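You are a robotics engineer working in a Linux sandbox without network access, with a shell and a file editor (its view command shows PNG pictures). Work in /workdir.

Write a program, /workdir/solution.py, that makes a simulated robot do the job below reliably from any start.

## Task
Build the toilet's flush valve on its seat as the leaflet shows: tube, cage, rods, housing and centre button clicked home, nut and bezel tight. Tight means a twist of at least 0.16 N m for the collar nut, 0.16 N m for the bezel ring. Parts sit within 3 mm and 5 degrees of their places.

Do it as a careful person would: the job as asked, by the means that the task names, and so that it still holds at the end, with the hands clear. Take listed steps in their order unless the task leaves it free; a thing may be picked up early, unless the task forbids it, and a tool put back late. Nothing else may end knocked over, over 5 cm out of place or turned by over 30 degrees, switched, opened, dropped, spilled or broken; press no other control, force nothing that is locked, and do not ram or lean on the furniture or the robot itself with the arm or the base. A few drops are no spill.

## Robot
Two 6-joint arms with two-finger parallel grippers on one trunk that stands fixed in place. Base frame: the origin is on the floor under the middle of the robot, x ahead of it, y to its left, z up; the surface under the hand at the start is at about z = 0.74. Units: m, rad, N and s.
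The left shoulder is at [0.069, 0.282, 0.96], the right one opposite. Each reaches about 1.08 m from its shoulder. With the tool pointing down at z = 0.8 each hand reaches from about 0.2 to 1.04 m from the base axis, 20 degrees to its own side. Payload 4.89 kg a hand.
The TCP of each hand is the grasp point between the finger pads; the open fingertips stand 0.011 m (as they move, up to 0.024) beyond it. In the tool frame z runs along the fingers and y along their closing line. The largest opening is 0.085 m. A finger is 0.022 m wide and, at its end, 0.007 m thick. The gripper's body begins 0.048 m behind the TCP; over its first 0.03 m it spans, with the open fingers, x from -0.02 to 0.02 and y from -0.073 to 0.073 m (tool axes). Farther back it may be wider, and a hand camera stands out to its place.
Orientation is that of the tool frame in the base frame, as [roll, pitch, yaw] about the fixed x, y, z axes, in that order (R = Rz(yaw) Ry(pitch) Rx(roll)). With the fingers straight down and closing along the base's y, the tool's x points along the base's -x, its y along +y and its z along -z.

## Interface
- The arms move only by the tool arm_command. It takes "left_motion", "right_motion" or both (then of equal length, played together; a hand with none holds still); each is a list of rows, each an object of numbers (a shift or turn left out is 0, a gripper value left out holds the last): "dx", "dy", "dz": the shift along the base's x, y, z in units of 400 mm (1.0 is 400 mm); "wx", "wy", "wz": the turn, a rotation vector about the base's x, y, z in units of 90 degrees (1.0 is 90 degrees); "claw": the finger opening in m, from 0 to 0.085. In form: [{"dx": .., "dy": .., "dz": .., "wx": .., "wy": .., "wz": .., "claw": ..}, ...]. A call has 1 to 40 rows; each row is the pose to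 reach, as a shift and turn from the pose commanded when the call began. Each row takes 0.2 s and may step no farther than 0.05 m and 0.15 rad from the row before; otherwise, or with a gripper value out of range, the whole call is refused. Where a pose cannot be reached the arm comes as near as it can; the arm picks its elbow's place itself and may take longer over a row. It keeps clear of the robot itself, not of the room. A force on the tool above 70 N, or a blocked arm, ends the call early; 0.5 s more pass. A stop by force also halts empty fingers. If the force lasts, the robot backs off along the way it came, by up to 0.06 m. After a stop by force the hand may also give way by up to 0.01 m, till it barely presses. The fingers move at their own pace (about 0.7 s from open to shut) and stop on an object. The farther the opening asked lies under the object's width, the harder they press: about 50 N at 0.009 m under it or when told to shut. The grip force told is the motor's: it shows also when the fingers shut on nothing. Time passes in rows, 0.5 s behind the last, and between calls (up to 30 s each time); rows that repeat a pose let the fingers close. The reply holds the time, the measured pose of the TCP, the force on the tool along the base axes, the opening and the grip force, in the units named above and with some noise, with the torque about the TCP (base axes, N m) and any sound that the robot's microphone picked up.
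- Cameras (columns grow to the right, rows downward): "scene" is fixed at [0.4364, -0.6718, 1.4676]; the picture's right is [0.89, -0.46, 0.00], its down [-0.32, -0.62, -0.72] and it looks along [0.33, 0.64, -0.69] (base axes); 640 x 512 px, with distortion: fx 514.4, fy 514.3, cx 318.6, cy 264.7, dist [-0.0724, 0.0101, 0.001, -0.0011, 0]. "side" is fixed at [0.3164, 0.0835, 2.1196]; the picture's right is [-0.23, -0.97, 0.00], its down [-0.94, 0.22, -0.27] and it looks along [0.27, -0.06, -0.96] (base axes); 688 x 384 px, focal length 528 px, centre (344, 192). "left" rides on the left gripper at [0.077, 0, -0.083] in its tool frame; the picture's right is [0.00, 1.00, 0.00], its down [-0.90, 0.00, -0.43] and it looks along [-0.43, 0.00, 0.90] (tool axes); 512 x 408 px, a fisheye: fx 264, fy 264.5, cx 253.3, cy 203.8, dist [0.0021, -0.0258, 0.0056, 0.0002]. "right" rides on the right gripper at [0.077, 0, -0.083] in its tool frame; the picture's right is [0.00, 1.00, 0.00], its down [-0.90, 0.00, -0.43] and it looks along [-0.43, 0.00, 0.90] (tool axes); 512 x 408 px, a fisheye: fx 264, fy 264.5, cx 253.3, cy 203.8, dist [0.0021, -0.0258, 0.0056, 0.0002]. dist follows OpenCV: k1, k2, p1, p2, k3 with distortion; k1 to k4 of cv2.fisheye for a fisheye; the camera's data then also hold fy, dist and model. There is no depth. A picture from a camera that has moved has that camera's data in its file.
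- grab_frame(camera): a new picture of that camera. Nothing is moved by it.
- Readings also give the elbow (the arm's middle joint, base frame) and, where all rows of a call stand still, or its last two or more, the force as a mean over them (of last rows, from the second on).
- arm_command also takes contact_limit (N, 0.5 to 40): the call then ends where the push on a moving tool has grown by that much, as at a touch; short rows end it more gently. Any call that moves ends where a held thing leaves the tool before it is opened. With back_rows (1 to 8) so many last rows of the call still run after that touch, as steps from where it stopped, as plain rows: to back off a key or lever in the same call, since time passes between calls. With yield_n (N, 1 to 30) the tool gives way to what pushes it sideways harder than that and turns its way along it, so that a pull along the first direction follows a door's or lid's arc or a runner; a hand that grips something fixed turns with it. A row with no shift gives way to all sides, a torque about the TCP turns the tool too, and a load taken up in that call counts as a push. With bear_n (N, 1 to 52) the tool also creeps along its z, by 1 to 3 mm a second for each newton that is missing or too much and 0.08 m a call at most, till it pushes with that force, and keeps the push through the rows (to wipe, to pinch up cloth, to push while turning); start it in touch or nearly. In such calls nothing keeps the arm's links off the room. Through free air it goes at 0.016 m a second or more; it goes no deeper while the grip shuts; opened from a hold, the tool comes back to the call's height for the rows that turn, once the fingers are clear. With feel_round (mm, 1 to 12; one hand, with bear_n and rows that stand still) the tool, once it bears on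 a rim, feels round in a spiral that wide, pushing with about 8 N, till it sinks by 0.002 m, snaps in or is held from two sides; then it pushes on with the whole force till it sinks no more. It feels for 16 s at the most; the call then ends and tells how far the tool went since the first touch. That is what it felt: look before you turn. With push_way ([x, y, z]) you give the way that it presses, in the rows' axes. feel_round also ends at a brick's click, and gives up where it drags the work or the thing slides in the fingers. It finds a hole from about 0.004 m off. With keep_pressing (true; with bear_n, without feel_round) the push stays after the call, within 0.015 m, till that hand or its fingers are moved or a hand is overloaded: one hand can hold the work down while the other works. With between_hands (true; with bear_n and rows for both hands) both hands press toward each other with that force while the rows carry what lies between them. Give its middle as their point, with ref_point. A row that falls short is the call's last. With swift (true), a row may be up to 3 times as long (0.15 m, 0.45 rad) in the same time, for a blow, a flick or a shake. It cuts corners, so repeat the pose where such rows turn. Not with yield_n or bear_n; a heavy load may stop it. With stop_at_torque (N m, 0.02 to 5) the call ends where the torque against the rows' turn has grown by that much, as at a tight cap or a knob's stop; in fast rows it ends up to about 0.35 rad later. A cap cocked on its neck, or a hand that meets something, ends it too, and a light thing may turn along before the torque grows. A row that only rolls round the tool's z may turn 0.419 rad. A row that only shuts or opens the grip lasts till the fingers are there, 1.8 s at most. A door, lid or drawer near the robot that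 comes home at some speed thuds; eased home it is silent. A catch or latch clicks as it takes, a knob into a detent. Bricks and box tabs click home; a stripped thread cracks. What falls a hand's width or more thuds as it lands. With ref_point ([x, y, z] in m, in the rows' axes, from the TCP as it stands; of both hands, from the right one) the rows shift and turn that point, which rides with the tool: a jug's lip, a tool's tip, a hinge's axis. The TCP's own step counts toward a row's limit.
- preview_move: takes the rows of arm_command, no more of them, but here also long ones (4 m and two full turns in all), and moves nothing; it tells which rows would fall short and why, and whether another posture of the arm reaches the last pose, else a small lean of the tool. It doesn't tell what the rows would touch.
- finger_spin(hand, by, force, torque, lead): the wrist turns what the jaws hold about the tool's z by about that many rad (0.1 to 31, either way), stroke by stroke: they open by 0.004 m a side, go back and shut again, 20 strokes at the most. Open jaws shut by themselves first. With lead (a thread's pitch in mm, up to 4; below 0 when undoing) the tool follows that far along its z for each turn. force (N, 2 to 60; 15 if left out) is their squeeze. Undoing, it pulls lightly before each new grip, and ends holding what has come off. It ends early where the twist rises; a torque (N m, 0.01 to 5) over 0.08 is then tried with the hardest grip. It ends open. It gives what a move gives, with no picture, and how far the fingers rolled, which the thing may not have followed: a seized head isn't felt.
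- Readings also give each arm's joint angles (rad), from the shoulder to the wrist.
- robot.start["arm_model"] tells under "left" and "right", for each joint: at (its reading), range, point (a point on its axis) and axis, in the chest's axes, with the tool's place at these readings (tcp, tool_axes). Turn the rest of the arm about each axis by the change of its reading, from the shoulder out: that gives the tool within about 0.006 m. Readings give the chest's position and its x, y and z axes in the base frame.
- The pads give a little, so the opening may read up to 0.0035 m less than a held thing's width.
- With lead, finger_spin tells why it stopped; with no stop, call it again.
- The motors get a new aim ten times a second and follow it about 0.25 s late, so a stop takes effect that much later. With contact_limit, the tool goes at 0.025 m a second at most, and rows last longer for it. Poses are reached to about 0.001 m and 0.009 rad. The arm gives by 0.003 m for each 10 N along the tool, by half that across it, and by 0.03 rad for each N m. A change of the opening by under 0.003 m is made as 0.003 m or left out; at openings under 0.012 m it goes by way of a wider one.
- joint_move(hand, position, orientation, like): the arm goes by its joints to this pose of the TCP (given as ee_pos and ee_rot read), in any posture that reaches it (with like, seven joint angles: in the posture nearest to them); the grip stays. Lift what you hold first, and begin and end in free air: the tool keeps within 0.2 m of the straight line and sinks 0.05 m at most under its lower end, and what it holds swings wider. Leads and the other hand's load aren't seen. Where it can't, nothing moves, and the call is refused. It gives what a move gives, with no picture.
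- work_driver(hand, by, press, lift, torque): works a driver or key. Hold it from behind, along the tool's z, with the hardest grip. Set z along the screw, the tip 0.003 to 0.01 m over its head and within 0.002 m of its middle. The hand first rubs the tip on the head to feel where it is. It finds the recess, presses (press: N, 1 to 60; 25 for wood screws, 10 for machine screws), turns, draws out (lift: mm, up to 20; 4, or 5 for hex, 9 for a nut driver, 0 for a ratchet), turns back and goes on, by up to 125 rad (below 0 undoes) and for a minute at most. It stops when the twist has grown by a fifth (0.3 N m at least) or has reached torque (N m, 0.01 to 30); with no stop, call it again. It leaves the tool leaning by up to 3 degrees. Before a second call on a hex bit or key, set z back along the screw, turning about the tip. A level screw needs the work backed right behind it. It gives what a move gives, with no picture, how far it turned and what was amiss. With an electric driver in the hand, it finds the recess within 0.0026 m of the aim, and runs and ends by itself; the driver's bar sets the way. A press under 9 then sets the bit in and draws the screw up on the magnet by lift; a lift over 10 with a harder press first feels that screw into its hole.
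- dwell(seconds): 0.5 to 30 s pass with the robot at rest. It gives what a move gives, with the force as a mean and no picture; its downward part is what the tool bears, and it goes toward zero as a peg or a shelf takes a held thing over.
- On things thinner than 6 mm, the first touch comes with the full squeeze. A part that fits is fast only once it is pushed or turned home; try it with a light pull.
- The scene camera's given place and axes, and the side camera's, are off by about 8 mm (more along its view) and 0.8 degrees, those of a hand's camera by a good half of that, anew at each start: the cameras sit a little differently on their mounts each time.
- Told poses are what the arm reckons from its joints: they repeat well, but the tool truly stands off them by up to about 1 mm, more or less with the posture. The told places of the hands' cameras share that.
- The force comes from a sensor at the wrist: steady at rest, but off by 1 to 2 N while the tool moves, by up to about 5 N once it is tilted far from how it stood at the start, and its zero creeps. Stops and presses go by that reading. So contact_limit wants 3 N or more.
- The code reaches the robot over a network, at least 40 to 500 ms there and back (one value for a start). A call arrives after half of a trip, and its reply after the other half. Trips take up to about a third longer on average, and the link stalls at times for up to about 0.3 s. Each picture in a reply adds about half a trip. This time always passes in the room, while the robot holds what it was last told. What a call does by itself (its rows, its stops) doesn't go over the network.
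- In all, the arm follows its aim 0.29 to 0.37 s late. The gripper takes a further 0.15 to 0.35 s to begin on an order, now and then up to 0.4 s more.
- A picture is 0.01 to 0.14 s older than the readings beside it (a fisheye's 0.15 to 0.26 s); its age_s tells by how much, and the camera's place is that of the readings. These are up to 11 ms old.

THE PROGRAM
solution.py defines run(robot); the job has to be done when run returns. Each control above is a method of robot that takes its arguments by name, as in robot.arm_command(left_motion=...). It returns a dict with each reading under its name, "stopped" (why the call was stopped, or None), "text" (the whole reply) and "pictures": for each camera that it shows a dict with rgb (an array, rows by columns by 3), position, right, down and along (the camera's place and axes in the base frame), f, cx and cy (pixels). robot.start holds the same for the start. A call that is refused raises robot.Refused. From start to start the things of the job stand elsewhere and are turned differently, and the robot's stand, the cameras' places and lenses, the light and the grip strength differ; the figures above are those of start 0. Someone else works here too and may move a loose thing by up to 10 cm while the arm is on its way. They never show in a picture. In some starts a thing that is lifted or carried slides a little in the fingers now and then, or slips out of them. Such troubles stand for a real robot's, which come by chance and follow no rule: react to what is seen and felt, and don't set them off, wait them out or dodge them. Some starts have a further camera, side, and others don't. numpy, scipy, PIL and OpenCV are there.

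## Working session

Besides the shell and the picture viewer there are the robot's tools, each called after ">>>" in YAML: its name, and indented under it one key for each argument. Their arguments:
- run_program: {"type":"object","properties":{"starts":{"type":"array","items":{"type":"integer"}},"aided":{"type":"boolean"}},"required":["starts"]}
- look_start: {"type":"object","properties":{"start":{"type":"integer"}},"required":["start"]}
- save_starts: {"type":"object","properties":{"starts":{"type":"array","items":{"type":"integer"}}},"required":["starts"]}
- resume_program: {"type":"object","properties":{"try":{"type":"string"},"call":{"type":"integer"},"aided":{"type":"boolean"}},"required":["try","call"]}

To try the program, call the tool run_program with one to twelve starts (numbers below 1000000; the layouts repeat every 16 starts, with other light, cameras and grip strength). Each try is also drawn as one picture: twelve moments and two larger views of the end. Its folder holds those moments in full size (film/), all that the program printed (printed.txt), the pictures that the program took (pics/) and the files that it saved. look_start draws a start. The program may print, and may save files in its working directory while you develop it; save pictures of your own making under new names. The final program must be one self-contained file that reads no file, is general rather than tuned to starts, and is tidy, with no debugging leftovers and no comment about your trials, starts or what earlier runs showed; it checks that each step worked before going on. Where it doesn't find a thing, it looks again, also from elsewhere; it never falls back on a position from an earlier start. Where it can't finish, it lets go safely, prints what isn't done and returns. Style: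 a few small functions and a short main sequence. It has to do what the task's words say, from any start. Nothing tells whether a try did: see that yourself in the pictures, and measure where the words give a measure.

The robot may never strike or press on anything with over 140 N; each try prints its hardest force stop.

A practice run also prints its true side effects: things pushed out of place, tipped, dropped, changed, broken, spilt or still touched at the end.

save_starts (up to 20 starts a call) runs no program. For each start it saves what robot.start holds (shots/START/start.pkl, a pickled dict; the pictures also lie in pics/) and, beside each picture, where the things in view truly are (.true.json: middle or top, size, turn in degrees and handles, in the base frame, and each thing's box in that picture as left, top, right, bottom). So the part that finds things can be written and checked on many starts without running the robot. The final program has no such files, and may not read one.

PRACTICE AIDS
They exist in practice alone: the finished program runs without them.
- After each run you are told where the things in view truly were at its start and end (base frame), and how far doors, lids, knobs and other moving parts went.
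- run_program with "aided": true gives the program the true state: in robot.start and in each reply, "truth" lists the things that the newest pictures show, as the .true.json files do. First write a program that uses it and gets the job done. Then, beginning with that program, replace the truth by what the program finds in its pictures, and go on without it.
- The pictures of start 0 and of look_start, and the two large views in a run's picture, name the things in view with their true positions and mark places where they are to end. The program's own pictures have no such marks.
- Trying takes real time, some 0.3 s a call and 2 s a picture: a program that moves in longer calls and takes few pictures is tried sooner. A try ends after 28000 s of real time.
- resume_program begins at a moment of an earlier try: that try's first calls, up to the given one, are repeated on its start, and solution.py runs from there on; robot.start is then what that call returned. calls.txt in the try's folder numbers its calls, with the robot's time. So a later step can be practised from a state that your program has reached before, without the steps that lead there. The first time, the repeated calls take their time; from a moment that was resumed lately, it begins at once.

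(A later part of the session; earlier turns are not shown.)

```bash
cd /workdir && cat src/50_job.py | sed -n 1,135p; sed -n '/^def strays/,$p' src/30_bench.py; ls -d runs/*/ | wc -l; ls runs/0[23]*/log.txt
```

```text
# ---------------------------------------------------------------- taking a part

def spot(bench, view, name):
    """Corrects where a loose thing stands from a picture; tells whether it is the way round that was thought."""
    shape, before, others = SHAPES[name], bench.at[name], bench.solids(name)
    turns = name in TWO_ENDED or abs(before[2, 2]) < 0.9
    pivot = level(before @ pose(z=shape.height / 2))
    frame = search(view, shape, before, {0: (10, 0.8), 1: (10, 0.8), 5: (0.09 * turns, 0.03)}, pivot, others)
    frame = refine([view], shape, frame, (1.5, 1.5, 0.1, 0, 0, 0.03 * turns), pivot, others)
    if name == "valve cage":
        frame = rolled(view, shape, frame, others)
    fit = quality([view], shape, frame, others)
    note("spot", name, view, [(shape, frame)], others, fit=fit, moved=(frame - before)[:3, 3])
    if fit < SURE or norm((frame - before)[:3, 3]) > 7:
        raise Failed(f"the {name} is not where it was")
    bench.at[name] = as_marked([view], name, frame, others)
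    return near(bench.at[name], before, 99, 0.15)


def take(bench, plan):
    """Grips the part and lifts it, away from anything that it might catch on; tells whether the plan still held."""
    hand, part = plan.hand, plan.part
    bench.travel(hand, raised(bench.at[part.name] @ plan.grip, LOOK), part.width + SPARE)
    if not spot(bench, hand.look(), part.name):
        return False
    if not hand.creep(bench.at[part.name] @ plan.grip):
        raise Failed(f"something is in the way of the {part.name}")
    hand.clasp(part)
    hand.load, hand.held, hand.source = part, inv(plan.grip), bench.at.pop(part.name)
    ways = [pose()] + [pose(6 * np.cos(turn), 6 * np.sin(turn)) for turn in EVERY[::3]]
    solids = [solid for solid in bench.solids("holder") if solid[0].boxes]
    aside = max(ways, key=lambda way: min([3] + [spacing(part.shape, way @ raised(hand.source, height), solids)
                                                 for height in (8, 16, 24)]) - norm(way[:3, 3]) / 10)
    free = aside @ raised(hand.pose, 2)
    hand.send(line(hand.pose, free, 3) + line(free, raised(free, 23), 8))
    return True


def see_held(bench, hand, view, doubt=1.45):
    """Corrects how the part sits in the fingers; it has slid only if that fits the picture doubt times better."""
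    part, others = hand.load, bench.solids()
    start, pivot = view.tool @ hand.held, view.tool @ pose(z=fingertip(part.width) - 10)
    slid = search(view, part.shape, start, {0: (8, 0.8), 2: (10, 1), 4: (0.24, 0.03)}, pivot, others)
    fits = [refine([view], part.shape, frame, (1, 0.7, 1, 0.004, 0.02, 0), pivot, others) for frame in (start, slid)]
    if part.name == "valve cage":
        fits = [refine([view], part.shape, frame, (0, 0, 0, 0, 0, 0.02), None, others) for frame in fits]
    stayed, moved = (quality([view], part.shape, frame, others) for frame in fits)
    new = inv(view.tool) @ fits[int(moved > doubt * stayed + 0.02)]
    note("held", part.name, view, [(part.shape, view.tool @ new)], others, fit=[stayed, moved], moved=(new - hand.held)[:3, 3], tilt=turn_vector(new @ inv(hand.held)))
    hand.held = new


# ---------------------------------------------------------------- putting it in place

SEATED = {"rests": 3.8, "clicks": 5.5, "screws": 9.3}   # how far over its home a part may be when it is first felt to stop
THREAD = 7      # how far a screwed part runs down, at 2 mm a turn


def release(bench, hand, frame):
    """Lets go and draws away: upward, or along the fingers from under the cage's sockets."""
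    part = hand.load
    bench.at[part.name] = frame
    hand.let_go()
    hand.move(hand.pose @ pose(z=-LOOK) if part.width > 2 * ROD_X else raised(hand.pose, 40), step=15)


def set_down(bench, hand, goal):
    """Puts the held part down away from the valve."""
    bench.travel(hand, raised(goal, 25) @ inv(hand.held))
    see_held(bench, hand, hand.look())
    hand.move(raised(goal, 20) @ inv(hand.held), step=6)
    hand.creep(raised(goal, -8) @ inv(hand.held), 3, 4)
    say("set down", (hand.pose @ hand.held - goal)[:3, 3])
    release(bench, hand, goal)


def see_place(bench, hand, view):
    """How far the picture shows the way in to lie beside where it was thought."""
    part = hand.load
    shape, frame = SHAPES[part.mate], bench.at[part.mate]
    others = bench.solids(part.mate) + [(part.shape, view.tool @ hand.held)]
    entry = level(raised(bench.home(part), part.way))
    new = refine([view], shape, frame, (1, 1, 0.1, 0.005, 0.005, 0.005 * (part.mate in TWO_ENDED)), entry, others)
    note("mate", part.mate, view, [(shape, new)], others, fit=quality([view], shape, new, others), moved=(new @ inv(frame) @ entry - entry)[:3, 3], tilt=turn_vector(new @ inv(frame)))
    return (new @ inv(frame) @ entry - entry)[:2, 3]


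def align(bench, plan, doubt):
    """Brings the held part just over its mate; returns its home as the hand's camera sees it."""
    hand, part, shifts = plan.hand, plan.part, []
    bench.travel(hand, raised(plan.goal, part.way + HOVER) @ inv(hand.held))
    for height in (5, 2):
        view = hand.look()
        see_held(bench, hand, view, doubt)
        shifts.append(see_place(bench, hand, view))
        home = pose(*np.mean(shifts, axis=0)) @ plan.goal
        hand.move(raised(home, part.way + height) @ inv(hand.held), step=6)
    return home


def lower(plan, home):
    """Lowers the held part onto its mate, feeling round where it catches; tells whether it went down."""
    hand = plan.hand
    for attempt in range(4):
        if attempt:
            hand.bear([hand.pose] * 5, 12, feel_round=3)
            brief(hand)
            home = pose(*(hand.pose @ hand.held - home)[:2, 3]) @ home
        hand.creep(raised(home, plan.slide or -6) @ inv(hand.held), step=3)
        say("down", (hand.pose @ hand.held - home)[:3, 3], hand.force)
        if (hand.pose @ hand.held - home)[2, 3] < plan.slide + SEATED[plan.part.joint]:
            return True
    return False


def fit(bench, plan):
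    """Puts the held part home and lets it go there."""
    hand, part = plan.hand, plan.part
    if not any(lower(plan, align(bench, plan, doubt)) for doubt in (1.45, 1.15)):
        raise Failed(f"the {part.name} does not go down")
    if part.name == "collar nut" and (hand.pose @ hand.held - plan.goal)[2, 3] < 3.5:
        print("The collar nut slides past its thread: turning it over.")
        hand.held = reversed_(part.shape, hand.held)
        return set_down(bench, hand, reversed_(part.shape, hand.source))
    for force in (22, 30) * (part.joint == "clicks"):
        if bench.unclicked() >= 0:
            hand.press(force)
            say("press", force, (hand.pose @ hand.held - plan.goal)[:3, 3], hand.force, bench.unclicked())
    bench.built.append(part.name)
    release(bench, hand, raised(bench.home(part), THREAD * (part.joint == "screws")))
    check(bench, hand, part)


def strays(bench, views, part):
    """Where a part may have fallen, any way up onto something flat or onto its mate; the likeliest first."""
    name, shape, others = part.name, part.shape, bench.solids()
    for view in views:
        view.overlook(bench.solids("leaflet"))
    survey = Survey(views, [(SHAPES[own], bench.at[own]) for own in bench.built])
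    rests = [pose(), lying(shape), reversed_(shape, pose())][:1 + min(len(shape.rings), 2)]
    rests += [aslant(shape, CAGE_SLANT)] if name == "valve cage" else []
    floors = [(survey.around(bench.at["seat"], *TABLE_TOP), 0)]
    floors += [(survey.around(bench.at[own]), SHAPES[own].boxes[0][5]) for own in ("seat", "holder") if own in bench.at]
    found = [sighting for (plan, height), rest in itertools.product(floors, rests)
             for sighting in plan.sightings(name, raised(rest, height), others)]
    guesses = [raised(bench.home(part), height) for height in np.arange(0, part.way + 1, 1.5)]
    if name in IN_HOLDER and "holder" in bench.at:
        guesses += [in_holder(bench.at["holder"] @ pose(yaw=yaw), name) for yaw in (0, np.pi)]
    found += [(1.3 * quality(survey.nearest(frame), shape, frame, others), frame) for frame in guesses]
    found = [(fit * 0.6 ** sum(own == name and norm((miss - frame)[:3, 2:] * (30, 1)) < 15 for own, miss in bench.misses), frame)
             for fit, frame in found]
    say("stray", name, [(round(float(fit), 2), round(frame[2, 2]), np.round(frame[:3, 3])) for fit, frame in sorted(found, key=lambda entry: -entry[0])[:4]])
    return sorted(found, key=lambda entry: -entry[0])


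def look_about(bench, shape, frame):
    """Pictures of a thing from three sides, each from as near as there is room."""
    x, y, z = apply(frame, shape.hull).mean(0)
    hand, views = bench.hands[int(y < bench.at["seat"][1, 3])], []
    solids = bench.solids() + [(shape, frame)]
    for yaw in (-1.3, 0, 1.3):
        for height, lean in itertools.product((110, 170, 240), (0, -0.3)):
            goal = tool_pose(x, y, z + height, yaw, lean)
            if merit(hand, goal, 85, solids, bench.ceiling()) >= AMPLE:
                views += bench.view_from(hand, goal)
                break
    return views


def find_moved(bench, views, stray):
    """Forgets where the stray part was, and finds anew the other loose things that are no longer seen in their places."""
    loose = set(SHAPES) - {"seat", "leaflet", stray.name, *bench.built}
    survey = Survey(views, [(SHAPES[name], bench.at[name]) for name in bench.built])
    gone = {name for name in (loose & set(bench.at)) - set(IN_HOLDER)
            if quality(survey.nearest(bench.at[name]), SHAPES[name], bench.at[name], bench.solids(name)) < 1.5 * SURE}
    gone |= loose & set(IN_HOLDER) if "holder" in gone else set()
    bench.at = {name: frame for name, frame in bench.at.items() if name not in (stray.name, *gone)}
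    say("gone", gone)
    bench.find(survey, loose | {stray.name} - set(IN_HOLDER))
    bench.at.pop(stray.name, None)


def look_again(bench, stray, shift):
    """Looks for a part that may lie anywhere and any way up; its likeliest places get a closer look."""
    views = [view for hand in bench.hands for view in bench.sweep(hand, shift)]
    dump("sweep", bench, views)
    find_moved(bench, views, stray)
    rough = strays(bench, views, stray)
    found = [(fit, frame) for fit, frame in rough if fit > PLAIN]
    for _ in range(3):
        if rough and not any(fit > PLAIN for fit, _ in found):
            place = rough[0][1]
            close = look_about(bench, stray.shape, place)
            dump("close", bench, close)
            found += strays(bench, close, stray) if close else rough[:1]
            rough = [(fit, frame) for fit, frame in rough if norm((frame - place)[:2, 3]) > 60]
    fit, frame = max(found, key=lambda entry: entry[0], default=(0, None))
    if fit > SURE:
        bench.at[stray.name] = frame
132
runs/023_start0/log.txt
runs/023_start1/log.txt
runs/023_start3/log.txt
runs/023_start6/log.txt
runs/023_start8/log.txt
runs/023_start9/log.txt
runs/024_start9/log.txt
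runs/025_start9/log.txt
runs/026_start9/log.txt
runs/027_start16/log.txt
runs/027_start17/log.txt
runs/027_start18/log.txt
runs/027_start19/log.txt
runs/027_start20/log.txt
runs/027_start21/log.txt
runs/027_start22/log.txt
runs/027_start23/log.txt
runs/027_start26/log.txt
runs/027_start29/log.txt
runs/027_start30/log.txt
runs/027_start31/log.txt
runs/028_start0/log.txt
runs/028_start1/log.txt
runs/028_start2/log.txt
runs/028_start3/log.txt
runs/028_start4/log.txt
runs/028_start5/log.txt
runs/028_start6/log.txt
runs/028_start7/log.txt
runs/028_start8/log.txt
runs/029_start32/log.txt
runs/029_start33/log.txt
runs/029_start34/log.txt
runs/029_start35/log.txt
runs/029_start36/log.txt
runs/029_start37/log.txt
runs/029_start40/log.txt
runs/029_start41/log.txt
runs/029_start42/log.txt
runs/029_start43/log.txt
runs/029_start44/log.txt
runs/029_start45/log.txt
runs/030_start32/log.txt
runs/030_start33/log.txt
runs/030_start34/log.txt
runs/030_start35/log.txt
runs/030_start36/log.txt
runs/030_start37/log.txt
runs/030_start40/log.txt
runs/030_start41/log.txt
runs/030_start42/log.txt
runs/030_start43/log.txt
runs/030_start44/log.txt
runs/030_start45/log.txt
runs/031_start48/log.txt
runs/031_start49/log.txt
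runs/031_start50/log.txt
runs/031_start51/log.txt
runs/031_start54/log.txt
runs/031_start55/log.txt
runs/031_start56/log.txt
runs/031_start57/log.txt
runs/031_start62/log.txt
runs/031_start63/log.txt
runs/033_start0/log.txt
runs/033_start1/log.txt
runs/033_start2/log.txt
runs/033_start4/log.txt
runs/033_start5/log.txt
runs/033_start8/log.txt
```

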